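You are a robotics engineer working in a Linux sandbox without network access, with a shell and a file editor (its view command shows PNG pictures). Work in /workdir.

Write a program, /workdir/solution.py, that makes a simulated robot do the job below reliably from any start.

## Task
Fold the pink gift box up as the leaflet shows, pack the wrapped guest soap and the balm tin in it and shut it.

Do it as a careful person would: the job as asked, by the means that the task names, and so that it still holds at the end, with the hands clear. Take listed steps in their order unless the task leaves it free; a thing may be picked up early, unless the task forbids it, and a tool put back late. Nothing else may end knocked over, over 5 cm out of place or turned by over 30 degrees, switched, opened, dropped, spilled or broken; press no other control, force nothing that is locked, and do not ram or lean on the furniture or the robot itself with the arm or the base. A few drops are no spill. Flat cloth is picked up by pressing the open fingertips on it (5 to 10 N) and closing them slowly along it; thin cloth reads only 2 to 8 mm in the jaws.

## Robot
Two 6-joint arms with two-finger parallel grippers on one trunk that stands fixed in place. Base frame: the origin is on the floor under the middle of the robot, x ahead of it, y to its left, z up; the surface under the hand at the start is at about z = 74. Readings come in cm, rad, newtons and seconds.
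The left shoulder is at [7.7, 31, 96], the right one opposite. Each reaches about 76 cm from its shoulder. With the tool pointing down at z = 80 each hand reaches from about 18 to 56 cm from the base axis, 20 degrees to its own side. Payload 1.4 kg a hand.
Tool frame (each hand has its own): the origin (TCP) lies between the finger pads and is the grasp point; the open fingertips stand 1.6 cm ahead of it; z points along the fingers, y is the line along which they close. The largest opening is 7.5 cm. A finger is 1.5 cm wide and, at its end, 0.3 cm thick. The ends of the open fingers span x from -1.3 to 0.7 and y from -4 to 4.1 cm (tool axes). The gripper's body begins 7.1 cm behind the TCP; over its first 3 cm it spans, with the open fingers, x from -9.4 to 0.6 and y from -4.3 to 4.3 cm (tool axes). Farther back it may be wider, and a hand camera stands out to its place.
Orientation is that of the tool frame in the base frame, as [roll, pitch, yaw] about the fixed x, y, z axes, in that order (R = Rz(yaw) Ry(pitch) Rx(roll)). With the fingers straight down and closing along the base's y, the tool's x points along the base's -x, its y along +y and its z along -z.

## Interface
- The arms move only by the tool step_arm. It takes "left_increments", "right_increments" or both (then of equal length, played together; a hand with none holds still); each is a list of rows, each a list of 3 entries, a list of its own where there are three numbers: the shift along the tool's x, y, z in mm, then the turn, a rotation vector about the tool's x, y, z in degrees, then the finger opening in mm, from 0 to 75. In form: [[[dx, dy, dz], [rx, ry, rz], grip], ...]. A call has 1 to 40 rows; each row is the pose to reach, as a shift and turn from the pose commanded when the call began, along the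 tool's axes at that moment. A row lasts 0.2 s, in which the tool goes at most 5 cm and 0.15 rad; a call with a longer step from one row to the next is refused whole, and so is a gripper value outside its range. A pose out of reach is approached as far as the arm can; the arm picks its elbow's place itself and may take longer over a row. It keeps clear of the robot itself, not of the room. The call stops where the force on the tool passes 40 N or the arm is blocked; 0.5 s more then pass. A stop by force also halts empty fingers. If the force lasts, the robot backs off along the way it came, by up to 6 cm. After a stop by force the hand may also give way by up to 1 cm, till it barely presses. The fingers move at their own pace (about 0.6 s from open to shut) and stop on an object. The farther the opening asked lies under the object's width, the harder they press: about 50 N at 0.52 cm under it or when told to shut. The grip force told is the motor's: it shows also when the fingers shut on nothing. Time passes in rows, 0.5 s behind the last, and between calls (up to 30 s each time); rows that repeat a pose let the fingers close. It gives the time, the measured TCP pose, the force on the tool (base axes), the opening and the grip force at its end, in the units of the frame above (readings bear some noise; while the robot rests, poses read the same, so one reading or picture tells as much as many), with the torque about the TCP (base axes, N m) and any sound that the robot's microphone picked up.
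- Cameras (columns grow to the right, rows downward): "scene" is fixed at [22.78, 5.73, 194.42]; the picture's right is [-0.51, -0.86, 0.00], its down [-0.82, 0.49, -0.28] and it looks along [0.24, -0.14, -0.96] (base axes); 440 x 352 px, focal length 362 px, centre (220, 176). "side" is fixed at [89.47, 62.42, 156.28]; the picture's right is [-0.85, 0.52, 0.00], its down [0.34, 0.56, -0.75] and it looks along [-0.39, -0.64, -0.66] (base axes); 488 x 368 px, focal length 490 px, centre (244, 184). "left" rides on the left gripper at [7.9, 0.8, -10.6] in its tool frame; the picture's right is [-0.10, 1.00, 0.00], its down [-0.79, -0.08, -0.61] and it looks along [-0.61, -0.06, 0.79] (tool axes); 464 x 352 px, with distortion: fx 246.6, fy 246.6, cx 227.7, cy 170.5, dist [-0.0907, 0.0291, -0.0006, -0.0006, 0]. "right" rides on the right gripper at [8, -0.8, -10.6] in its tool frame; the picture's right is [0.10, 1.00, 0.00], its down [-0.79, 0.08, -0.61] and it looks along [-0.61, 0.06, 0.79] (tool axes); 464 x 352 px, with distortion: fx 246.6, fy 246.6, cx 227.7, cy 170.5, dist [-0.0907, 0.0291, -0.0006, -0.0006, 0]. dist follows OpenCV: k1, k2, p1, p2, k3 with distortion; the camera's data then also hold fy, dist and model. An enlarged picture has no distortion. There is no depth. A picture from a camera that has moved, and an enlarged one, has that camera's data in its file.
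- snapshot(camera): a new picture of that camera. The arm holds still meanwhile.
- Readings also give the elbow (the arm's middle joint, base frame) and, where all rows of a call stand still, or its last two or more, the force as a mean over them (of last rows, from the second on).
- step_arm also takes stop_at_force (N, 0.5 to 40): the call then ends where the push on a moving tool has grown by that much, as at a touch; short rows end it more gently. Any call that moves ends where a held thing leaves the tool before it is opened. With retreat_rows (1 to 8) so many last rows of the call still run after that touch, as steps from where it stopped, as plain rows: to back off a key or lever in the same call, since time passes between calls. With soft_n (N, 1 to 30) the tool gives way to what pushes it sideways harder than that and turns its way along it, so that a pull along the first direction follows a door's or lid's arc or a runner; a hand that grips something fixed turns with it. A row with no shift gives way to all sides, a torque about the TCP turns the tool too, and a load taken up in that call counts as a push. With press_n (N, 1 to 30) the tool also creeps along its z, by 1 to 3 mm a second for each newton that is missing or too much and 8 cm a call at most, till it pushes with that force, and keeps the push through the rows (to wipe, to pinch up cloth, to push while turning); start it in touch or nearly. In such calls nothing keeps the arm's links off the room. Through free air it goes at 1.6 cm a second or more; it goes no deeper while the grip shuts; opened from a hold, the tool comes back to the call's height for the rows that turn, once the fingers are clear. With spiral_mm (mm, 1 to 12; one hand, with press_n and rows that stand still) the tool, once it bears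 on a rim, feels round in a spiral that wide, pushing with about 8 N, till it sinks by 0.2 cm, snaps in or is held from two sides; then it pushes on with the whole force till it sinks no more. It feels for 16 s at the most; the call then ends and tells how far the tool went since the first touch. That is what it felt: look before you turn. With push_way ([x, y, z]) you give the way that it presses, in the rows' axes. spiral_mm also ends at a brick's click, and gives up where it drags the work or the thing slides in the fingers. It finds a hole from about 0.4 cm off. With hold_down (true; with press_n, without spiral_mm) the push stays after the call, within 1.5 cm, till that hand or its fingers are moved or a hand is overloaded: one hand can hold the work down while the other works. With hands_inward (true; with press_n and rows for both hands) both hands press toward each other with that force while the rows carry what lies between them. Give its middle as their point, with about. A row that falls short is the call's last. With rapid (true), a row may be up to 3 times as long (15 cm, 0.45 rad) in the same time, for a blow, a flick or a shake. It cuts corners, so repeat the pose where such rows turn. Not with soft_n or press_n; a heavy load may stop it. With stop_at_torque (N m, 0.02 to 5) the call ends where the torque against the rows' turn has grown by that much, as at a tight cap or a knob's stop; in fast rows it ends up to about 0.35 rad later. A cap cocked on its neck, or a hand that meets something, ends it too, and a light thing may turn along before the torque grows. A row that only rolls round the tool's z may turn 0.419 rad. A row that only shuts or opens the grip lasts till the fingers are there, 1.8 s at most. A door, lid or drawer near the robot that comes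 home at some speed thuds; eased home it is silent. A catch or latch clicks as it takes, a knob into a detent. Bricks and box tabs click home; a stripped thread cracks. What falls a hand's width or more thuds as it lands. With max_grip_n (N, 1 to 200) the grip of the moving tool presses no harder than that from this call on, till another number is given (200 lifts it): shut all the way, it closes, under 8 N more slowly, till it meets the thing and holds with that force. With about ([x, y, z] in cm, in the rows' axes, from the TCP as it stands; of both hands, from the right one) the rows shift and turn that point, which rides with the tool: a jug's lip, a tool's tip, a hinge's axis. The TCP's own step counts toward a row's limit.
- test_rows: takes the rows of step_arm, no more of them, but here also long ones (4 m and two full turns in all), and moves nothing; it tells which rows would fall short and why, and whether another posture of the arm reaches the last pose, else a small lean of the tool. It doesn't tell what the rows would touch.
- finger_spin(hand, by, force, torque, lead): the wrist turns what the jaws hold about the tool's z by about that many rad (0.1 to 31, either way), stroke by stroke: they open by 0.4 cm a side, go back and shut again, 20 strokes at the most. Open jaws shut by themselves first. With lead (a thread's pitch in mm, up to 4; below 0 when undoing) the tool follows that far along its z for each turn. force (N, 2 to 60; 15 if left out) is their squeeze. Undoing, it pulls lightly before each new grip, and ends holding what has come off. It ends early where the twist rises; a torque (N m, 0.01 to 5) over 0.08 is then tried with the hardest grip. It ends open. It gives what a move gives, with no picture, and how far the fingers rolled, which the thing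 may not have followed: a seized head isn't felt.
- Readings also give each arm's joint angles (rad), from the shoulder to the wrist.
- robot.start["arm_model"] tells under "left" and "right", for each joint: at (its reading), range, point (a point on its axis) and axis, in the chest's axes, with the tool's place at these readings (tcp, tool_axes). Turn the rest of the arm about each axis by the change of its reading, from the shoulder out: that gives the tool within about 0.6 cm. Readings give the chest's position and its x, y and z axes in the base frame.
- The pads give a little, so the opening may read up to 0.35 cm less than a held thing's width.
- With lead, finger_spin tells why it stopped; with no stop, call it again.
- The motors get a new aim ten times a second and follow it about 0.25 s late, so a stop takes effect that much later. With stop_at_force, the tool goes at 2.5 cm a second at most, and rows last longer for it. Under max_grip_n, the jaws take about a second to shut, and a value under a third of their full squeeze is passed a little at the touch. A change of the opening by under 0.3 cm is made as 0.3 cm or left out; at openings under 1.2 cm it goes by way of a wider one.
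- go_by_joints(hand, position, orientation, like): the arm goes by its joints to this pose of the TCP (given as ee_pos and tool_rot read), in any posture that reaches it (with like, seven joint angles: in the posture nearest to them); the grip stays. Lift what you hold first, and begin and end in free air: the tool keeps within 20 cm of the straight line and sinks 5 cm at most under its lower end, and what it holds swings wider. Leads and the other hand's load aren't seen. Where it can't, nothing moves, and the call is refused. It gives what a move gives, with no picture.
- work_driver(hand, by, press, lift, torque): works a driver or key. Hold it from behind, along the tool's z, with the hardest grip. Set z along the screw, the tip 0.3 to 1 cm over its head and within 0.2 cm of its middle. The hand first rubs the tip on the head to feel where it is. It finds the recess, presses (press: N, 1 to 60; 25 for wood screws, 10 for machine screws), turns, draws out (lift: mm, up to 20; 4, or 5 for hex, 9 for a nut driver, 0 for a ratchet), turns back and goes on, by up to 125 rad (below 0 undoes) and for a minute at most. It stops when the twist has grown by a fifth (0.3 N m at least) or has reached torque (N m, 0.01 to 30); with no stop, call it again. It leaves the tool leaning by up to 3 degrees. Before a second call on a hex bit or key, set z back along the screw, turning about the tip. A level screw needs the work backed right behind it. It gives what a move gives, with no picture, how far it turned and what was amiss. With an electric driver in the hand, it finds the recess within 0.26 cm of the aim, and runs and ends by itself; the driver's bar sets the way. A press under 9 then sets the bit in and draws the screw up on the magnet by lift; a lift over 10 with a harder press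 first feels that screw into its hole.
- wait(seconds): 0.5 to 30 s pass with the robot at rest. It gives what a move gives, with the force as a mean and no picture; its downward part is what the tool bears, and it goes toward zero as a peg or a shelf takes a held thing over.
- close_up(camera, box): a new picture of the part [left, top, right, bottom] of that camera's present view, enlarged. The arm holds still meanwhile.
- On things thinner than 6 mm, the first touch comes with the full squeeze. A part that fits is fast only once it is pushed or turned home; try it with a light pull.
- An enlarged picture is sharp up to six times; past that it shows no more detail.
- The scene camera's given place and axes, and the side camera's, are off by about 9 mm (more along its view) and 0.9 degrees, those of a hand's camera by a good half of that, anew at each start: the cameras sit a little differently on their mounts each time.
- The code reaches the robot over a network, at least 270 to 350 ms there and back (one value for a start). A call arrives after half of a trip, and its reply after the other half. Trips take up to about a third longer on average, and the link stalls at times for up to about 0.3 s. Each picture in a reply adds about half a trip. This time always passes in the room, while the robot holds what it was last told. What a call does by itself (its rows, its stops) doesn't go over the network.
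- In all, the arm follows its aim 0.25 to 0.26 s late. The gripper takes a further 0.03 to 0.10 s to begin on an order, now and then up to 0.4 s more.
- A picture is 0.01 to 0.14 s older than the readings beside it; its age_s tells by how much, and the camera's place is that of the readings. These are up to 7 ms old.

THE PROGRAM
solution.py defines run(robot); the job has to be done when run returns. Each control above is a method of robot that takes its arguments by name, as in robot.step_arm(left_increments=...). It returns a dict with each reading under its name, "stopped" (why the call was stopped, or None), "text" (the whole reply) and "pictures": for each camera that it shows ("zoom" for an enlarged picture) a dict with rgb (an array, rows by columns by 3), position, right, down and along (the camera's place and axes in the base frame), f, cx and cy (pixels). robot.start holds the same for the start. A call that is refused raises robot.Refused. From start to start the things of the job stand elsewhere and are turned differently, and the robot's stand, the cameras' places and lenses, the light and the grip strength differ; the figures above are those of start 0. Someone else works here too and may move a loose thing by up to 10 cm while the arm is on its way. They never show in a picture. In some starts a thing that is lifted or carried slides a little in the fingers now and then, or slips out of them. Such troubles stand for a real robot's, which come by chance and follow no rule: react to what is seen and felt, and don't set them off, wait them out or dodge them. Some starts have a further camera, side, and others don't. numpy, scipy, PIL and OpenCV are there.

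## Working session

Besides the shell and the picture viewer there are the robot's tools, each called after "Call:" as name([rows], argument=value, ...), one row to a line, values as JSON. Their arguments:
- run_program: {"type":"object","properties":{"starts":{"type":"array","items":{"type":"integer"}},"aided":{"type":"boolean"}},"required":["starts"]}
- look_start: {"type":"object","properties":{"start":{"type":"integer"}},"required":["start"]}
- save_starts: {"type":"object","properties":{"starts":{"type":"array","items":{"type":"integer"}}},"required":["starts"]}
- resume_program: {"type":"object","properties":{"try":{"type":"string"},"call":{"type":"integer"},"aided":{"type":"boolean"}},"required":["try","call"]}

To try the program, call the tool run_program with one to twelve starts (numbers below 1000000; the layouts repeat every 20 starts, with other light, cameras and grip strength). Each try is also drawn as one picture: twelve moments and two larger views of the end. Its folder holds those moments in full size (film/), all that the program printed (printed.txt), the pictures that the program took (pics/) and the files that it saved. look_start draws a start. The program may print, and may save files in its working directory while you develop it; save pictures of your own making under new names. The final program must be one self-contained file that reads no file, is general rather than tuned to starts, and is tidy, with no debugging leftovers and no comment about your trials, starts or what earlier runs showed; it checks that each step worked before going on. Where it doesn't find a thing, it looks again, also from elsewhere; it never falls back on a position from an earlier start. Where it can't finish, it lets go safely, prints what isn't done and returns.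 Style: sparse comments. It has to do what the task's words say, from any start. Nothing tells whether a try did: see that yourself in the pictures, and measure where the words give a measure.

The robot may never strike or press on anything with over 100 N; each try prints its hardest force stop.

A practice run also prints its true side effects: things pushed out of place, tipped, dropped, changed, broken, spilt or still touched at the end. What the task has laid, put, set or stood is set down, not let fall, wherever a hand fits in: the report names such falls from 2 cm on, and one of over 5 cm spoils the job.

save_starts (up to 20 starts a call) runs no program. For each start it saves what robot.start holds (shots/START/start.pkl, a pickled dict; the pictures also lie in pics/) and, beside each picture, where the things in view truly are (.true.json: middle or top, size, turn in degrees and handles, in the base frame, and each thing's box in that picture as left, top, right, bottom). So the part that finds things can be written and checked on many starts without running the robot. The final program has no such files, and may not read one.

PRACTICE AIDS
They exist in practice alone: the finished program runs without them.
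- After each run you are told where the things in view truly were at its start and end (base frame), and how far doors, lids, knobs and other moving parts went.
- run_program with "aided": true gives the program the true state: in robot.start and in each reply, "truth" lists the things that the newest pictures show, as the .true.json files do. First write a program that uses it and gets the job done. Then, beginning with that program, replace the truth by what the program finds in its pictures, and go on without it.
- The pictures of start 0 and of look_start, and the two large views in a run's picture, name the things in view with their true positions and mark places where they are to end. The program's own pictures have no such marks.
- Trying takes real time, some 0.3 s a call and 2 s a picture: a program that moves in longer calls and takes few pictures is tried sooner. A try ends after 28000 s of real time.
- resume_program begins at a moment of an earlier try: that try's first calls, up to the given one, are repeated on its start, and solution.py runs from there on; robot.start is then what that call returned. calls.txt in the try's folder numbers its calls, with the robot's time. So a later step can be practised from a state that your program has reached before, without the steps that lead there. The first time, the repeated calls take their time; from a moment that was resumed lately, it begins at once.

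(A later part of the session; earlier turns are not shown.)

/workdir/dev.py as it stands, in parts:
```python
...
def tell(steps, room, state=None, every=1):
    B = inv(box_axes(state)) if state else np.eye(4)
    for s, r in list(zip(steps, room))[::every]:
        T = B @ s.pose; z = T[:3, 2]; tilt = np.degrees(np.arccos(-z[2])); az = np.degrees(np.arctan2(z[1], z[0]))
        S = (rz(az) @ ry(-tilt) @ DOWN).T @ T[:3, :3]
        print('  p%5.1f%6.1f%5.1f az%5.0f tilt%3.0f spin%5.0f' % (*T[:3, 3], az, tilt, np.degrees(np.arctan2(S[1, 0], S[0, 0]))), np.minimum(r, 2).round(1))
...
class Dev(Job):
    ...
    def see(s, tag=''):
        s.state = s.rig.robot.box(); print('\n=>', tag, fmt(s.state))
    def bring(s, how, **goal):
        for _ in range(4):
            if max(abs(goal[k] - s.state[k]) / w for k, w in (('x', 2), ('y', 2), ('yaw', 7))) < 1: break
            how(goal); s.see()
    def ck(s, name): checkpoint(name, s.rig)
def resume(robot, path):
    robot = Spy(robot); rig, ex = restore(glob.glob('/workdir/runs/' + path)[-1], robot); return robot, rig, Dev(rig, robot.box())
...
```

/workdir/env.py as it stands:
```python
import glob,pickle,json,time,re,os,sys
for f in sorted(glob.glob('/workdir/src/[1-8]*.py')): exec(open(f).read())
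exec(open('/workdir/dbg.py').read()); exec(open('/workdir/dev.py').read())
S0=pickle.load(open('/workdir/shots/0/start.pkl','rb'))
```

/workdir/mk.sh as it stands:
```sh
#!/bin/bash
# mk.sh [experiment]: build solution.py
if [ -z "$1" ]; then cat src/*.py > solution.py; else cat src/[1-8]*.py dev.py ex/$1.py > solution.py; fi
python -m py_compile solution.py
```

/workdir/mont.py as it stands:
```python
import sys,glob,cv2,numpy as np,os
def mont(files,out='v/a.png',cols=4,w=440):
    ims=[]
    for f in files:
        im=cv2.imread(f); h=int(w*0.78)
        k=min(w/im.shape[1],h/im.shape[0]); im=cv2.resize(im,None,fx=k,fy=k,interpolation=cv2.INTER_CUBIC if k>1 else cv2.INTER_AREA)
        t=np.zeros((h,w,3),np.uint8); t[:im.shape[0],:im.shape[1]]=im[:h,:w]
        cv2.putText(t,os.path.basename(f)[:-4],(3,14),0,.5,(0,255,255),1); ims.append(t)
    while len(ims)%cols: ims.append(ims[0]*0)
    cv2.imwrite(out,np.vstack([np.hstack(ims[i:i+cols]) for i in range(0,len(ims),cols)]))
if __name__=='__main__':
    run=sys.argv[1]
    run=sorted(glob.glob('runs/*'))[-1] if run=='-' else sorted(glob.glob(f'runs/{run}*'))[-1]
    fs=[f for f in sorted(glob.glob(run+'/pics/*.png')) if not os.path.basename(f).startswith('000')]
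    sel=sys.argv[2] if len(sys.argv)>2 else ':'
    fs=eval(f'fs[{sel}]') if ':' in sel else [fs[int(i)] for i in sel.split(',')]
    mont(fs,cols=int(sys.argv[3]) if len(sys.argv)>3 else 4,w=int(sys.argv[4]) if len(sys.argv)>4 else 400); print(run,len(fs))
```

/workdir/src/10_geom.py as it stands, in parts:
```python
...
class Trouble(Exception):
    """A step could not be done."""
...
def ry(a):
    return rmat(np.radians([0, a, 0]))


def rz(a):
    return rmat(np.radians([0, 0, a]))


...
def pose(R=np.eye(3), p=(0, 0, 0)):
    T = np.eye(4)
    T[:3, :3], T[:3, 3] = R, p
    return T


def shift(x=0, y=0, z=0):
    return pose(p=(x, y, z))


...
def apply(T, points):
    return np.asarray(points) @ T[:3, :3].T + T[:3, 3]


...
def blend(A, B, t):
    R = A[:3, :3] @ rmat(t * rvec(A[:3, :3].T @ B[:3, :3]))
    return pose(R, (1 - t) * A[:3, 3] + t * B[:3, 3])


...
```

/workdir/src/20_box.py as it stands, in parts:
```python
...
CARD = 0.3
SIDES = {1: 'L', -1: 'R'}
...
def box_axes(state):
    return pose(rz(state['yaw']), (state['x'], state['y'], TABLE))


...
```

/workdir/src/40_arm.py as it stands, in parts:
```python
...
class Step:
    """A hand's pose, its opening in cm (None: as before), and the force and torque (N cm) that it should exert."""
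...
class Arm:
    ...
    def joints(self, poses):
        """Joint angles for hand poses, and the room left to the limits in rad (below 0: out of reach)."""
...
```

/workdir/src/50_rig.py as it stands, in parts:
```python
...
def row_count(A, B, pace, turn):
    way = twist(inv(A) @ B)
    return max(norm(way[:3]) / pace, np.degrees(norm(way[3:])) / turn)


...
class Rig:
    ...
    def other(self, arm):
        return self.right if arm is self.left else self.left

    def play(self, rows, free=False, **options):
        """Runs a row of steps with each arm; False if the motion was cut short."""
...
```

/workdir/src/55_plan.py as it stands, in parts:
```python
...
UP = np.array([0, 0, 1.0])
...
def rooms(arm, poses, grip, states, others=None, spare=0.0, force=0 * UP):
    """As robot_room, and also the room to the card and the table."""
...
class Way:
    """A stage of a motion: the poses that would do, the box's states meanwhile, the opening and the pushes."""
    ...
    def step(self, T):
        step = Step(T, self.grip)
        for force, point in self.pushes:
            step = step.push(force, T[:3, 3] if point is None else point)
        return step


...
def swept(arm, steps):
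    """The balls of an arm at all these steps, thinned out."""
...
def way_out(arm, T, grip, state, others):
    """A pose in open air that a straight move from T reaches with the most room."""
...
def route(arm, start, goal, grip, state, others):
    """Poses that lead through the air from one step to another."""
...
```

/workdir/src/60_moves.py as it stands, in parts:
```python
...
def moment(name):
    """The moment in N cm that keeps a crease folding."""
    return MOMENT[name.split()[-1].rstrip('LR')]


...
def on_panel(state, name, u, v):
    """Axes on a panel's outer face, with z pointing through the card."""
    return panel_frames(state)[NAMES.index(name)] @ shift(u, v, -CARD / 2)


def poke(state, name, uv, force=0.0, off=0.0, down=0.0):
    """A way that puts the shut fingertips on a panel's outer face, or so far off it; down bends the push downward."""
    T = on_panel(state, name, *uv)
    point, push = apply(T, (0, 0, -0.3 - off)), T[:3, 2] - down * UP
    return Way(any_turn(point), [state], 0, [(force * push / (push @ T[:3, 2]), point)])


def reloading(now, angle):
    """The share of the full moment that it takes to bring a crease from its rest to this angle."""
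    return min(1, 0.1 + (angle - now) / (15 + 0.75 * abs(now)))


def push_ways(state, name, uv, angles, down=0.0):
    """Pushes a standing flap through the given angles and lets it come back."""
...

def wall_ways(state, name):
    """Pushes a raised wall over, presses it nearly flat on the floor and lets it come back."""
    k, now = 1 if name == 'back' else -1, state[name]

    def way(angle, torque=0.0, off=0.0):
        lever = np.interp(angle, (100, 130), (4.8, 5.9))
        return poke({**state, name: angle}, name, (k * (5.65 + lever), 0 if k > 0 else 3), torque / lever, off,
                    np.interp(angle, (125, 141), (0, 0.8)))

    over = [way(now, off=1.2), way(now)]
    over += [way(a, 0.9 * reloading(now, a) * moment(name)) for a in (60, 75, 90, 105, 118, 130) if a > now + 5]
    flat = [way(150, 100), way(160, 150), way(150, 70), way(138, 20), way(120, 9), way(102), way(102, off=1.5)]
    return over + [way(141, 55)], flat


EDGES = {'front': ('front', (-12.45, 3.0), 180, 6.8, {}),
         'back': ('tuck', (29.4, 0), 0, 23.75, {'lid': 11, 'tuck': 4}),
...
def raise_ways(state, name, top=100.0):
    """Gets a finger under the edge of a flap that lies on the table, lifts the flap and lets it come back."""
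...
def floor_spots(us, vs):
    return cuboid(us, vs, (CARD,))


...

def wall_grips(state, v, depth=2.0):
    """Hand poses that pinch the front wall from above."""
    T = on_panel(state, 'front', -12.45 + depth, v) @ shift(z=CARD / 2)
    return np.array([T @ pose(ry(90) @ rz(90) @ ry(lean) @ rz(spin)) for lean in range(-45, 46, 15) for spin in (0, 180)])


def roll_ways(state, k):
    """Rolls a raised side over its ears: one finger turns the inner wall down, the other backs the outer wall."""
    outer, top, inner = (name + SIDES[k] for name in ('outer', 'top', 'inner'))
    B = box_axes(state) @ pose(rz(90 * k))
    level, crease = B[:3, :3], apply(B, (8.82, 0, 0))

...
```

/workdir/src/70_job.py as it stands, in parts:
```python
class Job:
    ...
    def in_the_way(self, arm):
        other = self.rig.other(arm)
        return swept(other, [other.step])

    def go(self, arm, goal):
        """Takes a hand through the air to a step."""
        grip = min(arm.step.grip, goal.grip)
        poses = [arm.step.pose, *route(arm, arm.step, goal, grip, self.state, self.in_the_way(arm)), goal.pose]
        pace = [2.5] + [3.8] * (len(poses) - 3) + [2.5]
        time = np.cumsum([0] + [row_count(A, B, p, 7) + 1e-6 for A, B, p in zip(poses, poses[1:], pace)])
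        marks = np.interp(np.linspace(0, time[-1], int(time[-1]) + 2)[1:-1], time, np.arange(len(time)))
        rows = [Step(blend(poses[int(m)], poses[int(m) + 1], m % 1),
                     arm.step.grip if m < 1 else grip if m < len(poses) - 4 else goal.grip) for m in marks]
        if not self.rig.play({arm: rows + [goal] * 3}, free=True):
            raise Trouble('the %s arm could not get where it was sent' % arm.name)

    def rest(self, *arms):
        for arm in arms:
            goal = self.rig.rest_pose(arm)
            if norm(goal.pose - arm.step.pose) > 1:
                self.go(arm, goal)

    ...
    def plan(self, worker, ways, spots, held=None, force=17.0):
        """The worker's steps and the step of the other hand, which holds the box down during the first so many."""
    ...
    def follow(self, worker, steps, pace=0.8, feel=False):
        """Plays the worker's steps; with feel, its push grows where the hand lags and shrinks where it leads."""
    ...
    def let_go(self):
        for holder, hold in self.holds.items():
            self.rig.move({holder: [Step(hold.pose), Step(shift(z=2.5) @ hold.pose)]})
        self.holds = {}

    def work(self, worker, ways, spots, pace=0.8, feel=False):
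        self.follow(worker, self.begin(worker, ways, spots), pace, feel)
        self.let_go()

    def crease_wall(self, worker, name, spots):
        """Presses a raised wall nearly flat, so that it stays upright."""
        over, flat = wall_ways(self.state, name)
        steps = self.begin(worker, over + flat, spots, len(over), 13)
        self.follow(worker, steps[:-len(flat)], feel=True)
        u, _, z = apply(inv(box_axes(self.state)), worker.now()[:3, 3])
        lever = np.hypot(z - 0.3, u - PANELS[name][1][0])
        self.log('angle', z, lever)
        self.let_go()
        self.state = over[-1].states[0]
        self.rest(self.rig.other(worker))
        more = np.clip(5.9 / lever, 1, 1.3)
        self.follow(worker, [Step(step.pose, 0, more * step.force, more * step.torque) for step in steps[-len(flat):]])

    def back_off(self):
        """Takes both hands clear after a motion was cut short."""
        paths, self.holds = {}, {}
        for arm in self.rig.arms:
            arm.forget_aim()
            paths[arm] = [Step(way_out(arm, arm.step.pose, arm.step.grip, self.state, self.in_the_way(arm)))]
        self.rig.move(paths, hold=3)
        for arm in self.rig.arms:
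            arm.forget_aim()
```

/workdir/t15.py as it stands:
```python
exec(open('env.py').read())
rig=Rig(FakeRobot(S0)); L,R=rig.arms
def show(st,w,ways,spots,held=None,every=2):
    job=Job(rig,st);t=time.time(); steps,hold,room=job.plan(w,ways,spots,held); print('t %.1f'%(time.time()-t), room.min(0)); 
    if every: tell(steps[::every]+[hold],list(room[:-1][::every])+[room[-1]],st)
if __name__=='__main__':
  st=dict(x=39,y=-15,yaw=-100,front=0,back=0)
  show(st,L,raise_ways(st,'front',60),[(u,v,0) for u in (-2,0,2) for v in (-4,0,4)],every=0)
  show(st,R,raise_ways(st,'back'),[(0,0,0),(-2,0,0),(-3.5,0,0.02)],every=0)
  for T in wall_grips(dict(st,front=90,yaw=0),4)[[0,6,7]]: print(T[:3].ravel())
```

Call:
resume_program(try="040_start4", call=88, aided=true)

```text
start 4: the program crashed; ended at 425 s after 73 calls; force stops 0; side effects: none; picture: runs/050_start4/film.png
truly, at the start (base frame, cm): pink gift box middle [32.2, -17.3, 74.1], turned -93.0 degrees; wrapped guest soap middle [43.8, 26.1, 75.4], turned -95.0 degrees; pink gift box inside top [32.6, -17.4, 74.3], turned -93.0 degrees; balm tin middle [43.0, 16.8, 75.3], turned -95.0 degrees; pink gift box back wall middle [41.2, -17.8, 74.1], turned to -0.0 degrees (shut 90.0, open 0.0); pink gift box left inner wall middle [33.1, 2.3, 74.1], turned to 0.0 degrees (shut 90.0, open 0.0); pink gift box left wall top middle [32.9, -1.4, 74.1], turned to 0.0 degrees (shut 90.0, open 0.0); pink gift box left back ear middle [41.6, -6.8, 74.1], turned to 0.0 degrees (shut 90.0, open 0.0); pink gift box left outer wall middle [32.7, -5.1, 74.1], turned to -0.0 degrees (shut 90.0, open 0.0); pink gift box front wall middle [23.1, -16.9, 74.1], turned to -0.0 degrees (shut 90.0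, open 0.0); pink gift box right back ear middle [40.5, -28.8, 74.1], turned to 0.0 degrees (shut 90.0, open 0.0); pink gift box right outer wall middle [31.6, -29.6, 74.1], turned to -0.0 degrees (shut 90.0, open 0.0); pink gift box lid middle [50.1, -18.2, 74.1], turned to -0.0 degrees (shut 90.0, open 0.0); pink gift box left front ear middle [23.8, -5.9, 74.1], turned to -0.0 degrees (shut 90.0, open 0.0); pink gift box left lid wing middle [50.6, -8.0, 74.1], turned to 0.0 degrees (shut 90.0, open 0.0); bamboo tray middle [43.4, 22.0, 74.6], turned -95.0 degrees
truly, at the end (base frame, cm): pink gift box middle [40.8, -15.4, 74.2], turned -159.0 degrees; wrapped guest soap middle [43.8, 26.1, 75.4], turned -95.0 degrees; pink gift box inside top [40.9, -15.8, 74.3], turned -159.0 degrees; balm tin middle [43.0, 16.8, 75.3], turned -95.0 degrees; pink gift box front wall middle [38.6, -9.9, 77.5], turned to 85.5 degrees (shut 90.0, open 0.0); pink gift box left front ear middle [48.7, -5.6, 77.4], turned to -9.2 degrees (shut 90.0, open 0.0); pink gift box left outer wall middle [52.2, -11.0, 74.2], turned to 0.0 degrees (shut 90.0, open 0.0); pink gift box lid middle [43.5, -22.5, 86.3], turned to 3.3 degrees (shut 90.0, open 0.0); pink gift box back wall middle [43.0, -21.3, 77.5], turned to 79.4 degrees (shut 90.0, open 0.0); pink gift box right front ear middle [28.2, -13.5, 77.4], turned to -9.2 degrees (shut 90.0, open 0.0); pink gift box left lid wing middle [53.0, -18.9, 86.3], turned to 0.2 degrees (shut 90.0, open 0.0); pink gift box left wall top middle [55.7, -9.7, 74.2], turned to -0.1 degrees (shut 90.0, open 0.0); pink gift box left back ear middle [53.4, -18.0, 77.2], turned to -15.1 degrees (shut 90.0, open 0.0); pink gift box tuck flap middle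 [43.8, -23.5, 94.7], turned to 1.2 degrees (shut 90.0, open 0.0); pink gift box right outer wall middle [29.3, -19.8, 74.2], turned to 0.1 degrees (shut 90.0, open 0.0); pink gift box right lid wing middle [33.9, -26.2, 86.3], turned to 0.1 degrees (shut 90.0, open 0.0)
truly, parts that move: pink gift box back wall turns from 90 (shut) to 0 (open) degrees: -0 at the start, -0 to 150.1 on the way, 79.4 at the end; pink gift box left inner wall turns from 90 (shut) to 0 (open) degrees: 0 at the start, 0 to 0.1 on the way, 0.1 at the end; pink gift box left wall top turns from 90 (shut) to 0 (open) degrees: 0 at the start, -0.1 to 0 on the way, -0.1 at the end; pink gift box left back ear turns from 90 (shut) to 0 (open) degrees: 0 at the start, -35.1 to 0 on the way, -15.1 at the end; pink gift box left outer wall turns from 90 (shut) to 0 (open) degrees: -0 at the start, -0 to 0.1 on the way, 0 at the end; pink gift box front wall turns from 90 (shut) to 0 (open) degrees: -0 at the start, -0 to 143.8 on the way, 85.5 at the end; pink gift box right back ear turns from 90 (shut) to 0 (open) degrees: 0 at the start, -35.1 to 0 on the way, -15.1 at the end; pink gift box right outer wall turns from 90 (shut) to 0 (open) degrees: -0 at the start, -0 to 0.1 on the way, 0.1 at the end
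room [1.2 2.2 2.  0.9] hold [1.6 2.4 2.  1.1]
44 65 79 91 105 116 127 138 [4 r5.1] 143 148 150 138 116 92 88 
=>  x=39.1 y=-14.4 yaw=-100.0 back=88 back earL=-15 back earR=-15 lid=4 tuck=1
## checkpoint b2 call 108 t=276
drag [ -9 -11   0  12] -0.6
drag [ -9  11   0 -12] 0.5
drag [ -9 -11   0  19] -0.9
drag [ -9   0   0 -12] -0.5

=>  x=40.6 y=-13.8 yaw=-73.9 back=81 back earL=-15 back earR=-15 lid=3 tuck=1
drag [ -9  11   0 -12] 1.2

=>  x=40.8 y=-13.4 yaw=-68.0 back=80 back earL=-15 back earR=-15 lid=3 tuck=1
## checkpoint A2 call 115 t=327
room [1.4 2.9 2.  1. ] hold [1.2 0.8 0.5 0.9]
0.1 0.1 0.1 0.0 0.6 1.1 1.1 1.1 1.1 1.1 1.1 1.1 0.9 1.6 2.2 4.2 18(0.8,0.4,0.9) 25 41 44(-0.5,0.4,-0.9) 69 95 72 47 47 
=>  x=40.9 y=-13.6 yaw=-68.9 back=80 back earL=-15 front=47 back earR=-15 lid=3 tuck=1
## checkpoint f1 call 145 t=385
room [1.4 3.3 2.  1.3] hold [1.6 1.2 0.6 0.3]
47 59 74 91 101 112 124 136 [4 r5.0] 144  [160]>> stopped in row 5 (left hand): the arm was blocked (hand on something outside)
Traceback (most recent call last):
  File "solution.py", line 1350, in run
    job.crease_wall(L,'front',floor_spots((1,2.5),(-3,))); job.see(); job.ck('f2')
    ~~~~~~~~~~~~~~~^^^^^^^^^^^^^^^^^^^^^^^^^^^^^^^^^^^^^^
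  File "solution.py", line 1245, in crease_wall
    self.follow(worker, [Step(step.pose, 0, more * step.force, more * step.torque) for step in steps[-len(flat):]])
    ~~~~~~~~~~~^^^^^^^^^^^^^^^^^^^^^^^^^^^^^^^^^^^^^^^^^^^^^^^^^^^^^^^^^^^^^^^^^^^^^^^^^^^^^^^^^^^^^^^^^^^^^^^^^^^^
  File "solution.py", line 1216, in follow
    raise Trouble('a move was cut short')
<run_path>.Trouble: a move was cut short
```

```bash
cd /workdir
python - <<'E'
p='src/60_moves.py'; s=open(p).read()
a=s.index('def wall_ways'); b=s.index('EDGES =')
s=s[:a]+'''def wall_ways(state, name):
    """Pushes a raised wall over, presses it nearly flat on the floor and lets it come back."""
    now, back = state[name], name == 'back'

    def way(angle, torque=0.0, off=0.0):
        lever = np.interp(angle, (100, 130), (6.3, 7.2) if back else (4.8, 5.9))
        return poke({**state, name: angle}, name, (5.65 + lever, 0) if back else (-5.65 - lever, 3), torque / lever, off,
                    np.interp(angle, (125, 141), (0, 0.8)))

    over = [way(now, off=1.2), way(now)]
    over += [way(a, 0.9 * reloading(now, a) * moment(name)) for a in (60, 75, 90, 105, 118, 130) if a > now + 5]
    flat = [way(150, 100), way(156, 140), way(158, 165), way(150, 70)] if back else [way(148, 80), way(150, 100), way(146, 55)]
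    return over + [way(141, 55)], flat + [way(138, 20), way(120, 9), way(100, 2), way(88), way(88, off=1.5)]


'''+s[b:]
s=s.replace('''def wall_grips(state, v, depth=2.0):
    """Hand poses that pinch the front wall from above."""
    T = on_panel(state, 'front', -12.45 + depth, v) @ shift(z=CARD / 2)
    return np.array([T @ pose(ry(90) @ rz(90) @ ry(lean) @ rz(spin)) for lean in range(-45, 46, 15) for spin in (0, 180)])
''','''def wall_grips(state, v, depth=2.0):
    """Hand poses that pinch the front wall from above."""
    T = on_panel(state, 'front', -12.45 + depth, v) @ shift(z=CARD / 2)
    return np.array([T @ pose(ry(90) @ rz(90) @ ry(lean) @ rz(spin)) for lean in range(-45, 46, 15) for spin in (0, 180)])


def pinch_way(states, vs, force):
    """Holds the box down by its front wall and keeps that upright."""
    poses = np.concatenate([wall_grips({**states[0], 'front': 92}, v, 2.5) for v in vs])
    return Way(poses, [{**state, 'front': 0, 'front earL': 0, 'front earR': 0} for state in states], 0, [(-force * UP, None)])
''')
open(p,'w').write(s)
p='src/70_job.py'; s=open(p).read()
a=s.index("        u, _, z = apply(inv(box_axes(self.state)), worker.now()"); b=s.index('    def back_off')
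s=s[:a]+'''        self.let_go()
        self.state = over[-1].states[0]
        self.rest(self.rig.other(worker))
        self.follow(worker, steps[-len(flat):])

'''+s[b:]
open(p,'w').write(s)
E
cat > ex/e25.py <<'E'
def run(robot):
    robot,rig,job=resume(robot,'040_start4/ck_b1.pkl'); L,R=rig.arms; job.quiet=1.0
    job.watch=('back','lid')
    job.crease_wall(R,'back',floor_spots((-3.2,-3.9),(-4,-1,2))); job.see(); job.ck('b2')
    job.bring(job.drag,x=41,y=-13,yaw=-62); job.ck('A2')
    job.watch=('front',)
    job.state['back']=min(job.state['back'],80)
    job.work(L,raise_ways(job.state,'front'),floor_spots((-2,0,2.5),(-2,))); job.see(); job.ck('f1')
    if job.state['front']<30: return
    job.state['back']=min(job.state['back'],80)
    job.crease_wall(L,'front',floor_spots((1,2.5),(-3,))); job.see(); job.ck('f2')
    job.bring(job.carry,x=38,y=-21,yaw=0); job.ck('B')
    for k,w in ((1,L),(-1,R)):
        S=SIDES[k]; sp=floor_spots((-2,0),(-2*k,-5*k))
        for nm,u in (('front ear',-7.2),('back ear',7.2)):
            job.watch=(nm+S,nm.split()[0])
            job.work(w,push_ways(job.state,nm+S,(u,12.3*k),(0,25,50,75,100,120,140,155)),sp,feel=True); job.see()
    job.ck('ears'); job.rest(L,R); robot.snapshot(camera='side')
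E
./mk.sh e25
```

```text
(no output)
```

Call:
resume_program(try="040_start4", call=88, aided=true)

```text
start 4: the program crashed; ended at 305 s after 26 calls; force stops 0; side effects: none; picture: runs/051_start4/film.png
truly, at the start (base frame, cm): pink gift box middle [32.2, -17.3, 74.1], turned -93.0 degrees; wrapped guest soap middle [43.8, 26.1, 75.4], turned -95.0 degrees; pink gift box inside top [32.6, -17.4, 74.3], turned -93.0 degrees; balm tin middle [43.0, 16.8, 75.3], turned -95.0 degrees; pink gift box back wall middle [41.2, -17.8, 74.1], turned to -0.0 degrees (shut 90.0, open 0.0); pink gift box left inner wall middle [33.1, 2.3, 74.1], turned to 0.0 degrees (shut 90.0, open 0.0); pink gift box left wall top middle [32.9, -1.4, 74.1], turned to 0.0 degrees (shut 90.0, open 0.0); pink gift box left back ear middle [41.6, -6.8, 74.1], turned to 0.0 degrees (shut 90.0, open 0.0); pink gift box left outer wall middle [32.7, -5.1, 74.1], turned to -0.0 degrees (shut 90.0, open 0.0); pink gift box front wall middle [23.1, -16.9, 74.1], turned to -0.0 degrees (shut 90.0, open 0.0); pink gift box right back ear middle [40.5, -28.8, 74.1], turned to 0.0 degrees (shut 90.0, open 0.0); pink gift box right outer wall middle [31.6, -29.6, 74.1], turned to -0.0 degrees (shut 90.0, open 0.0); pink gift box lid middle [50.1, -18.2, 74.1], turned to -0.0 degrees (shut 90.0, open 0.0); pink gift box left front ear middle [23.8, -5.9, 74.1], turned to -0.0 degrees (shut 90.0, open 0.0); pink gift box left lid wing middle [50.6, -8.0, 74.1], turned to 0.0 degrees (shut 90.0, open 0.0); bamboo tray middle [43.4, 22.0, 74.6], turned -95.0 degrees
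truly, at the end (base frame, cm): pink gift box middle [39.8, -13.6, 74.2], turned -165.0 degrees; wrapped guest soap middle [43.8, 26.1, 75.4], turned -95.0 degrees; pink gift box inside top [39.9, -14.0, 74.3], turned -165.0 degrees; balm tin middle [43.0, 16.8, 75.3], turned -95.0 degrees; pink gift box left front ear middle [48.2, -2.2, 74.2], turned to -0.0 degrees (shut 90.0, open 0.0); pink gift box front wall middle [37.5, -4.9, 74.2], turned to -0.0 degrees (shut 90.0, open 0.0); pink gift box left outer wall middle [51.7, -10.6, 74.2], turned to 0.0 degrees (shut 90.0, open 0.0); pink gift box left wall top middle [55.3, -9.6, 74.2], turned to -0.1 degrees (shut 90.0, open 0.0); pink gift box tuck flap middle [41.8, -21.1, 94.8], turned to 1.3 degrees (shut 90.0, open 0.0); pink gift box lid middle [41.6, -20.5, 86.4], turned to 3.4 degrees (shut 90.0, open 0.0); pink gift box right lid wing middle [31.7, -23.1, 86.3], turned to 0.1 degrees (shut 90.0, open 0.0); pink gift box left inner wall middle [58.8, -8.7, 74.2], turned to 0.1 degrees (shut 90.0, open 0.0); pink gift box left back ear middle [52.1, -17.5, 77.3], turned to -16.8 degrees (shut 90.0, open 0.0); pink gift box back wall middle [41.4, -19.6, 77.5], turned to 81.7 degrees (shut 90.0, open 0.0); pink gift box right front ear middle [26.9, -7.8, 74.2], turned to 0.1 degrees (shut 90.0, open 0.0); pink gift box left lid wing middle [51.5, -17.9, 86.3], turned to 0.2 degrees (shut 90.0, open 0.0)
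truly, parts that move: pink gift box back wall turns from 90 (shut) to 0 (open) degrees: -0 at the start, -0 to 150.8 on the way, 81.7 at the end; pink gift box left inner wall turns from 90 (shut) to 0 (open) degrees: 0 at the start, 0 to 0.1 on the way, 0.1 at the end; pink gift box left wall top turns from 90 (shut) to 0 (open) degrees: 0 at the start, -0.1 to 0 on the way, -0.1 at the end; pink gift box left back ear turns from 90 (shut) to 0 (open) degrees: 0 at the start, -38.7 to 0 on the way, -16.8 at the end; pink gift box left outer wall turns from 90 (shut) to 0 (open) degrees: -0 at the start, -0 to 0.1 on the way, 0 at the end; pink gift box front wall turns from 90 (shut) to 0 (open) degrees: -0 at the start, -0 to 0.2 on the way, -0 at the end; pink gift box right back ear turns from 90 (shut) to 0 (open) degrees: 0 at the start, -38.7 to 0 on the way, -16.8 at the end; pink gift box right outer wall turns from 90 (shut) to 0 (open) degrees: -0 at the start, -0 to 0.1 on the way, -0 at the end
room [1.2 2.1 2.  1.1] hold [1.6 2.4 2.  1.1]
44/3.7 63/3.4 77/3.4 90/3.4 105/3.4 117/3.4 128/3.5 138/3.5 143/3.6 147/3.6 150/3.6 151/3.6 137/3.6 109/3.6 89/3.6 89/3.6 89/3.6 
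=>  x=39.3 y=-13.4 yaw=-99.9 back=89 back earL=-17 back earR=-17 lid=4 tuck=1
## checkpoint b2 call 110 t=277
drag [ -9  11   0 -12] 0.3
drag [ -9 -11   0  12] -0.6
drag [ -9 -11   0  19] -0.8
drag [ -9   0   0 -12] -0.5

=>  x=40.3 y=-13.1 yaw=-74.8 back=82 back earL=-17 back earR=-17 lid=3 tuck=1
drag [ -9  11   0 -12] 1.1
 [114]>> right hand OOR: row 8 (row 8: the arm would meet the other arm; short by 0.6 cm and 0.017 rad)
Traceback (most recent call last):
  File "solution.py", line 1346, in run
    job.bring(job.drag,x=41,y=-13,yaw=-62); job.ck('A2')
    ~~~~~~~~~^^^^^^^^^^^^^^^^^^^^^^^^^^^^^
  File "solution.py", line 1337, in bring
    how(goal); s.see()
    ~~~^^^^^^
  File "solution.py", line 1162, in drag
    self.gather({arm: path[0] for arm, path in best[1].items()})
    ~~~~~~~~~~~^^^^^^^^^^^^^^^^^^^^^^^^^^^^^^^^^^^^^^^^^^^^^^^^^
  File "solution.py", line 1169, in gather
    self.rest(second)
    ~~~~~~~~~^^^^^^^^
  File "solution.py", line 1134, in rest
    self.go(arm, goal)
    ~~~~~~~^^^^^^^^^^^
  File "solution.py", line 1128, in go
    raise Trouble('the %s arm could not get where it was sent' % arm.name)
<run_path>.Trouble: the right arm could not get where it was sent
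```

```bash
cd /workdir && python - <<'E'
p='src/70_job.py'; s=open(p).read()
a=s.index("    def go(self"); b=s.index('    def rest(')
s=s[:a]+'''    def go(self, arm, goal):
        """Takes a hand through the air to a step."""
        for margin in 0.5, 1.5, 2.5:
            grip, others = min(arm.step.grip, goal.grip), self.in_the_way(arm) + (0, 0, 0, margin)
            poses = [arm.step.pose, *route(arm, arm.step, goal, grip, self.state, others), goal.pose]
            pace = [2.5] + [3.8] * (len(poses) - 3) + [2.5]
            time = np.cumsum([0] + [row_count(A, B, p, 7) + 1e-6 for A, B, p in zip(poses, poses[1:], pace)])
            marks = np.interp(np.linspace(0, time[-1], int(time[-1]) + 2)[1:-1], time, np.arange(len(time)))
            rows = [Step(blend(poses[int(m)], poses[int(m) + 1], m % 1),
                         arm.step.grip if m < 1 else grip if m < len(poses) - 4 else goal.grip) for m in marks]
            if self.rig.play({arm: rows + [goal] * 3}, free=True):
                return
        raise Trouble('the %s arm could not get where it was sent' % arm.name)

'''+s[b:]
open(p,'w').write(s)
E
cat > ex/e25.py <<'E'
def run(robot):
    robot,rig,job=resume(robot,'051_start4/ck_b2.pkl'); L,R=rig.arms; job.quiet=1.0
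    job.bring(job.drag,x=41,y=-13,yaw=-62); job.ck('A2')
    job.watch=('front',)
    job.state['back']=min(job.state['back'],80)
    job.work(L,raise_ways(job.state,'front'),floor_spots((-2,0,2.5),(-2,))); job.see(); job.ck('f1')
    if job.state['front']<30: return
    job.state['back']=min(job.state['back'],80)
    job.crease_wall(L,'front',floor_spots((1,2.5),(-3,))); job.see(); job.ck('f2')
    job.bring(job.carry,x=38,y=-21,yaw=0); job.ck('B')
    for k,w in ((1,L),(-1,R)):
        S=SIDES[k]; sp=floor_spots((-2,0),(-2*k,-5*k))
        for nm,u in (('front ear',-7.2),('back ear',7.2)):
            job.watch=(nm+S,nm.split()[0])
            job.work(w,push_ways(job.state,nm+S,(u,12.3*k),(0,25,50,75,100,120,140,155)),sp,feel=True); job.see()
    job.ck('ears'); job.rest(L,R); robot.snapshot(camera='side')
E
./mk.sh e25
```

```text
(no output)
```

Call:
resume_program(try="051_start4", call=110, aided=true)

```text
start 4: the program ran to its end; ended at 628 s after 138 calls; force stops 0; side effects: none; picture: runs/052_start4/film.png
truly, at the start (base frame, cm): pink gift box middle [32.2, -17.3, 74.1], turned -93.0 degrees; wrapped guest soap middle [43.8, 26.1, 75.4], turned -95.0 degrees; pink gift box inside top [32.6, -17.4, 74.3], turned -93.0 degrees; balm tin middle [43.0, 16.8, 75.3], turned -95.0 degrees; pink gift box back wall middle [41.2, -17.8, 74.1], turned to -0.0 degrees (shut 90.0, open 0.0); pink gift box left inner wall middle [33.1, 2.3, 74.1], turned to 0.0 degrees (shut 90.0, open 0.0); pink gift box left wall top middle [32.9, -1.4, 74.1], turned to 0.0 degrees (shut 90.0, open 0.0); pink gift box left back ear middle [41.6, -6.8, 74.1], turned to 0.0 degrees (shut 90.0, open 0.0); pink gift box left outer wall middle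 [32.7, -5.1, 74.1], turned to -0.0 degrees (shut 90.0, open 0.0); pink gift box front wall middle [23.1, -16.9, 74.1], turned to -0.0 degrees (shut 90.0, open 0.0); pink gift box right back ear middle [40.5, -28.8, 74.1], turned to 0.0 degrees (shut 90.0, open 0.0); pink gift box right outer wall middle [31.6, -29.6, 74.1], turned to -0.0 degrees (shut 90.0, open 0.0); pink gift box lid middle [50.1, -18.2, 74.1], turned to -0.0 degrees (shut 90.0, open 0.0); pink gift box left front ear middle [23.8, -5.9, 74.1], turned to -0.0 degrees (shut 90.0, open 0.0); pink gift box left lid wing middle [50.6, -8.0, 74.1], turned to 0.0 degrees (shut 90.0, open 0.0); bamboo tray middle [43.4, 22.0, 74.6], turned -95.0 degrees
truly, at the end (base frame, cm): pink gift box middle [39.0, -21.5, 74.1], turned -88.0 degrees; wrapped guest soap middle [43.8, 26.1, 75.4], turned -95.0 degrees; pink gift box inside top [39.4, -21.5, 74.3], turned -88.0 degrees; balm tin middle [43.0, 16.8, 75.3], turned -95.0 degrees; pink gift box right inner wall middle [39.7, -41.2, 74.2], turned to -0.0 degrees (shut 90.0, open 0.0); pink gift box right wall top middle [39.6, -37.5, 74.2], turned to 0.1 degrees (shut 90.0, open 0.0); pink gift box right front ear middle [35.2, -30.5, 78.0], turned to 82.1 degrees (shut 90.0, open 0.0); pink gift box right lid wing middle [48.5, -31.4, 85.9], turned to 0.0 degrees (shut 90.0, open 0.0); pink gift box right outer wall middle [39.5, -33.8, 74.2], turned to 0.0 degrees (shut 90.0, open 0.0); pink gift box right back ear middle [46.8, -32.1, 77.0], turned to -17.2 degrees (shut 90.0, open 0.0); pink gift box front wall middle [32.5, -21.7, 77.4], turned to 74.5 degrees (shut 90.0, open 0.0); pink gift box tuck flap middle [50.2, -21.1, 94.2], turned to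 1.0 degrees (shut 90.0, open 0.0); pink gift box lid middle [48.2, -21.2, 85.9], turned to 3.2 degrees (shut 90.0, open 0.0); bamboo tray middle [43.4, 22.0, 74.6], turned -95.0 degrees; pink gift box back wall middle [45.7, -21.3, 77.4], turned to 72.2 degrees (shut 90.0, open 0.0); pink gift box left front ear middle [34.6, -12.9, 78.0], turned to 84.4 degrees (shut 90.0, open 0.0)
truly, parts that move: pink gift box back wall turns from 90 (shut) to 0 (open) degrees: -0 at the start, -0 to 150.8 on the way, 72.2 at the end; pink gift box left inner wall turns from 90 (shut) to 0 (open) degrees: 0 at the start, 0 to 0.1 on the way, 0.1 at the end; pink gift box left wall top turns from 90 (shut) to 0 (open) degrees: 0 at the start, -0.1 to 0 on the way, -0 at the end; pink gift box left back ear turns from 90 (shut) to 0 (open) degrees: 0 at the start, -38.7 to 159.8 on the way, 82.4 at the end; pink gift box left outer wall turns from 90 (shut) to 0 (open) degrees: -0 at the start, -0 to 0.2 on the way, 0 at the end; pink gift box front wall turns from 90 (shut) to 0 (open) degrees: -0 at the start, -0 to 145.6 on the way, 74.5 at the end; pink gift box right back ear turns from 90 (shut) to 0 (open) degrees: 0 at the start, -38.7 to 0 on the way, -17.2 at the end; pink gift box right outer wall turns from 90 (shut) to 0 (open) degrees: -0 at the start, -0 to 0.2 on the way, 0 at the end
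drag [ -9  11   0 -12] 0.3
drag [ -9 -11   0  12] -0.6
drag [ -9 -11   0  19] -0.8
drag [ -9   0   0 -12] -0.5

=>  x=40.4 y=-13.3 yaw=-74.8 back=82 back earL=-17 back earR=-17 lid=3 tuck=1
drag [ -9  11   0 -12] 1.1

=>  x=40.6 y=-13.3 yaw=-66.9 back=80 back earL=-17 back earR=-17 lid=3 tuck=1
## checkpoint A2 call 118 t=333
room [1.5 2.7 2.  1. ] hold [1.2 1.3 0.7 0.5]
0.0 0.0 0.0 0.0 0.6 1.1 1.1 1.1 1.1 1.1 1.1 1.1 1.0 1.6 2.2 5.3 16(0.7,0.6,0.7) 22 42 46 71 93 70 46 46 
=>  x=40.8 y=-13.5 yaw=-68.1 back=80 back earL=-17 front=46 back earR=-17 lid=3 tuck=1
## checkpoint f1 call 148 t=390
room [2.3 2.6 2.  1.1] hold [2.5 1.5 0.1 0.5]
46 57 75 92 103 114 127 136 142 145 146 139 116 85 85 85 
=>  x=41.7 y=-15.6 yaw=-71.3 back=79 back earL=-17 front=85 back earR=-17 lid=3 front earL=-7 front earR=-7 tuck=1
## checkpoint f2 call 169 t=434

=>  x=38.8 y=-20.8 yaw=-1.2 back=77 back earL=-17 front=85 back earR=-17 lid=3 front earL=-7 front earR=-7 tuck=1
## checkpoint B call 176 t=460
room [2.8 1.1 2.  1. ] hold [2.8 1.6 1.9 1.7]
-7/85 0.0/85 17/91 35/94 40/94(-1.7,0.4,-0.7) 113/79(-0.1,-1.1,1.0) 135/75(-0.6,-1.0,0.5) 145/75 163/75 139/74 116/74 96/74 85/74 
=>  x=39.0 y=-20.9 yaw=-2.6 back=77 back earL=-17 front=74 back earR=-17 lid=3 front earL=85 front earR=-7 tuck=1
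room [1.1 3.1 2.  0.8] hold [2.8 1.7 2.  1.7]
-5.8/77(0.0,0.3,-1.0) 16/77(-0.7,-0.0,-1.0) 42/80(-0.9,-0.6,-0.9) 54/78 73/78 99/78 115/78 138/78 160/71 130/72 110/72 95/72(-0.1,-0.1,-1.0) 83/72 
=>  x=38.9 y=-21.1 yaw=-2.1 back=72 back earL=82 front=74 back earR=-17 lid=3 front earL=84 front earR=-7 tuck=1
room [0.8 1.3 2.  0.8] hold [1.1 3.2 1.1 1.2]
9/81 14/84 32/86 49/87 74/87 104/82 125/78 145/77 158/75 136/75 115/75 99/75 82/75 
=>  x=38.9 y=-21.1 yaw=-2.1 back=72 back earL=82 front=75 back earR=-17 lid=3 front earL=84 front earR=82 tuck=1
room [0.5 3.  2.  0.7] hold [1.1 3.2 2.  1.1]
-18/72 -18/72(-0.7,0.5,-0.7) -18/72(-1.1,1.1,-0.7) -18/72 -17/72 -17/72 -17/72 -17/72 -17/72 -17/72 -17/72 -17/72 -17/72 
=>  x=39.6 y=-21.0 yaw=2.6 back=72 back earL=82 front=74 back earR=-17 lid=3 front earL=84 front earR=82 tuck=1
## checkpoint ears call 245 t=617
```

```bash
cd /workdir && ls runs/052_start4/film runs/052_start4/pics; sed -n '228,250p' runs/052_start4/calls.txt | cut -c1-150; python - <<'E'
from mont import mont
import glob
fs=sorted(glob.glob('runs/052_start4/film/*.png'))[-4:]
mont(fs,cols=2,w=640)
E
```

```text
runs/052_start4/film:
00_223s.png
01_255s.png
02_268s.png
03_311s.png
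04_349s.png
05_368s.png
06_409s.png
07_430s.png
08_481s.png
09_544s.png
10_573s.png
11_628s.png

runs/052_start4/pics:
299_side.json
299_side.png
228 581.4 s step_arm
229 587.7 s step_arm
230 592.9 s step_arm
231 596.1 s step_arm
232 597.5 s step_arm
233 599.0 s step_arm
234 600.4 s step_arm
235 602.2 s step_arm
236 603.7 s step_arm
237 605.1 s step_arm
238 606.4 s step_arm
239 608.1 s step_arm
240 609.4 s step_arm
241 610.9 s step_arm
242 612.1 s step_arm
243 613.3 s step_arm
244 614.6 s step_arm
245 617.4 s step_arm
246 623.1 s step_arm
247 627.0 s step_arm
248 627.3 s snapshot
```

View /workdir/v/a.png

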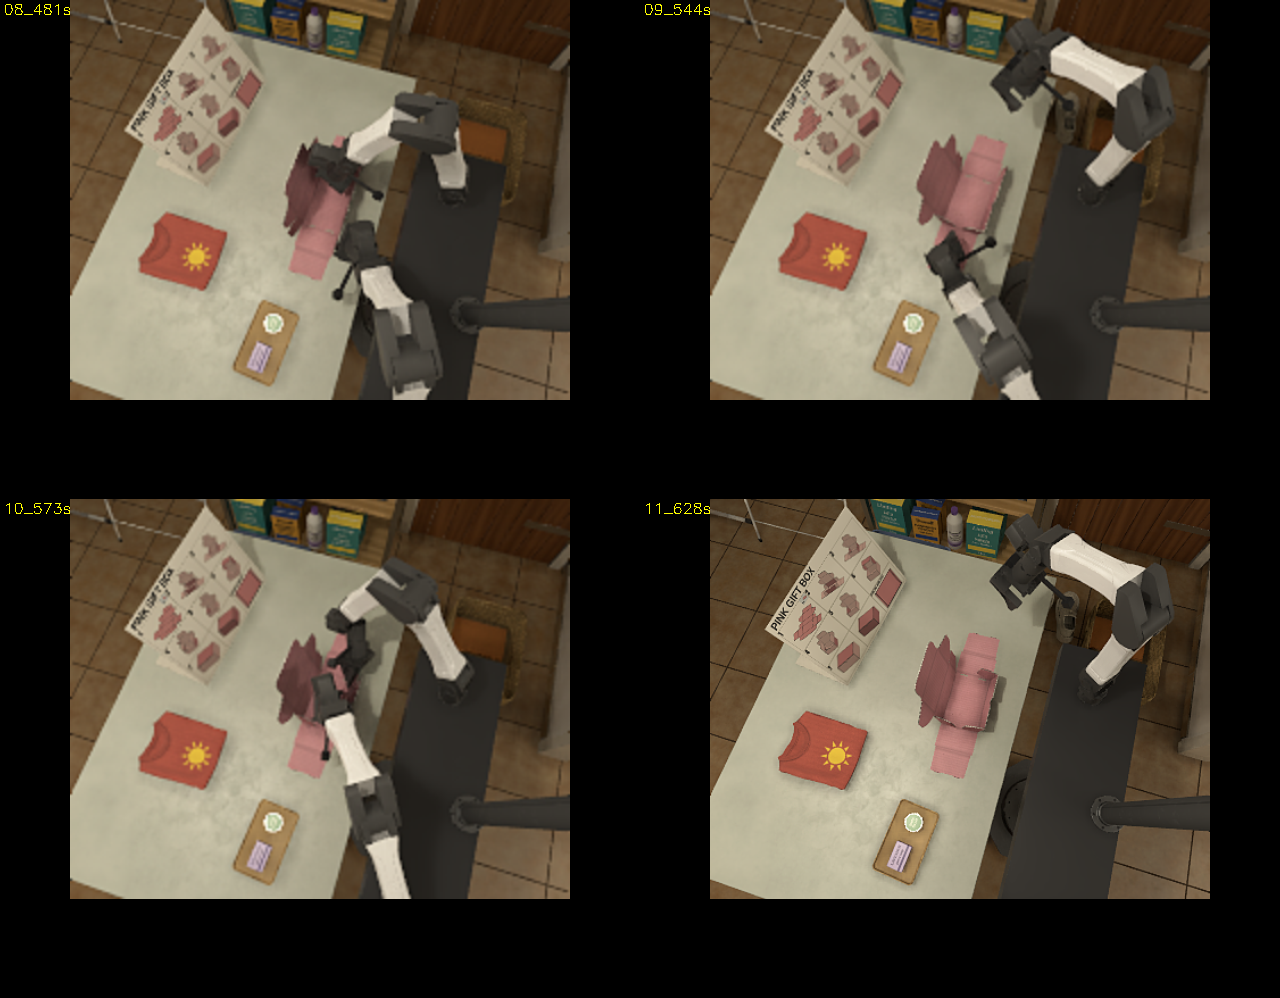

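```bash
cd /workdir && cat > t22.py <<'E'
exec(open('t15.py').read().split("if __name__")[0])
st={'x':38.9,'y':-21.1,'yaw':-2.1,'back':72,'back earL':82,'front':75,'back earR':-17,'lid':3,'front earL':84,'front earR':82,'tuck':1}
k=-1; sp=floor_spots((-2,0),(-2*k,-5*k))
ways=push_ways(st,'back earR',(7.2,12.3*k),(0,25,50,75,100,120,140,155))
job=Job(rig,st); steps,hold,room=job.plan(R,ways,sp); tell(steps,room,st)
a=way_out(R,steps[0].pose,0,st,swept(L,[hold])); tell([Step(a)],[np.zeros(1)],st)
print(rooms(R,np.array([blend(a,steps[0].pose,t) for t in np.linspace(0,1,9)]),0,[st],None,.7).round(1))
print(R.joints(steps[0].pose)[0],R.range.T)
E
python t22.py
```

```text
  p  8.7 -11.7  0.8 az   92 tilt 48 spin  126 [0.7 2.  2.  0.7]
  p  7.6 -12.0  1.1 az   74 tilt 48 spin  126 [2. 2. 2. 1.]
  p  6.6 -12.3  1.5 az   56 tilt 48 spin  108 [2.  2.  2.  1.2]
  p  5.0 -12.1  2.0 az   38 tilt 48 spin   90 [2.  2.  2.  1.1]
  p  3.6 -11.3  2.4 az   62 tilt 60 spin   96 [1.9 2.  2.  1.3]
  p  2.7  -9.9  2.7 az   62 tilt 60 spin   96 [1.8 2.  2.  2. ]
  p  2.5  -8.3  2.8 az   62 tilt 60 spin   96 [1.9 2.  2.  2. ]
  p  2.8  -7.0  2.7 az   62 tilt 60 spin   96 [1.9 2.  2.  1.4]
  p  3.5  -5.9  2.5 az   56 tilt 48 spin  108 [2.  2.  2.  1.8]
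  p  4.2  -5.2  2.2 az   56 tilt 48 spin  108 [2.  2.  2.  1.5]
  p  3.1  -6.4  2.6 az   56 tilt 48 spin  108 [2.  2.  2.  1.9]
  p  2.6  -7.7  2.8 az   56 tilt 48 spin  108 [2. 2. 2. 2.]
  p  2.5  -8.7  2.8 az   56 tilt 48 spin  108 [2. 2. 2. 2.]
  p  2.4 -10.2  2.8 az   56 tilt 48 spin  108 [2. 2. 2. 2.]
  p  1.1 -15.4  3.9 az   92 tilt 48 spin  126 [0.]
[[ 1.   1.   1.   1.   1.   1.   0.9  0.9  0.7]
 [ 4.5  4.5  4.6  4.7  4.7  4.8  4.9  5.   5. ]
 [ 2.   2.   2.   2.   2.   2.   2.   2.   2. ]
 [ 2.   1.8  1.6  1.4  1.3  1.1 -0.  -0.1  0.3]]
[-0.39  1.36  0.83  1.34  0.81  0.08] [[-2.58 -1.54  0.03 -1.54  0.03 -2.06]
 [ 3.02  2.06  3.05  1.54  3.11  2.06]]
```

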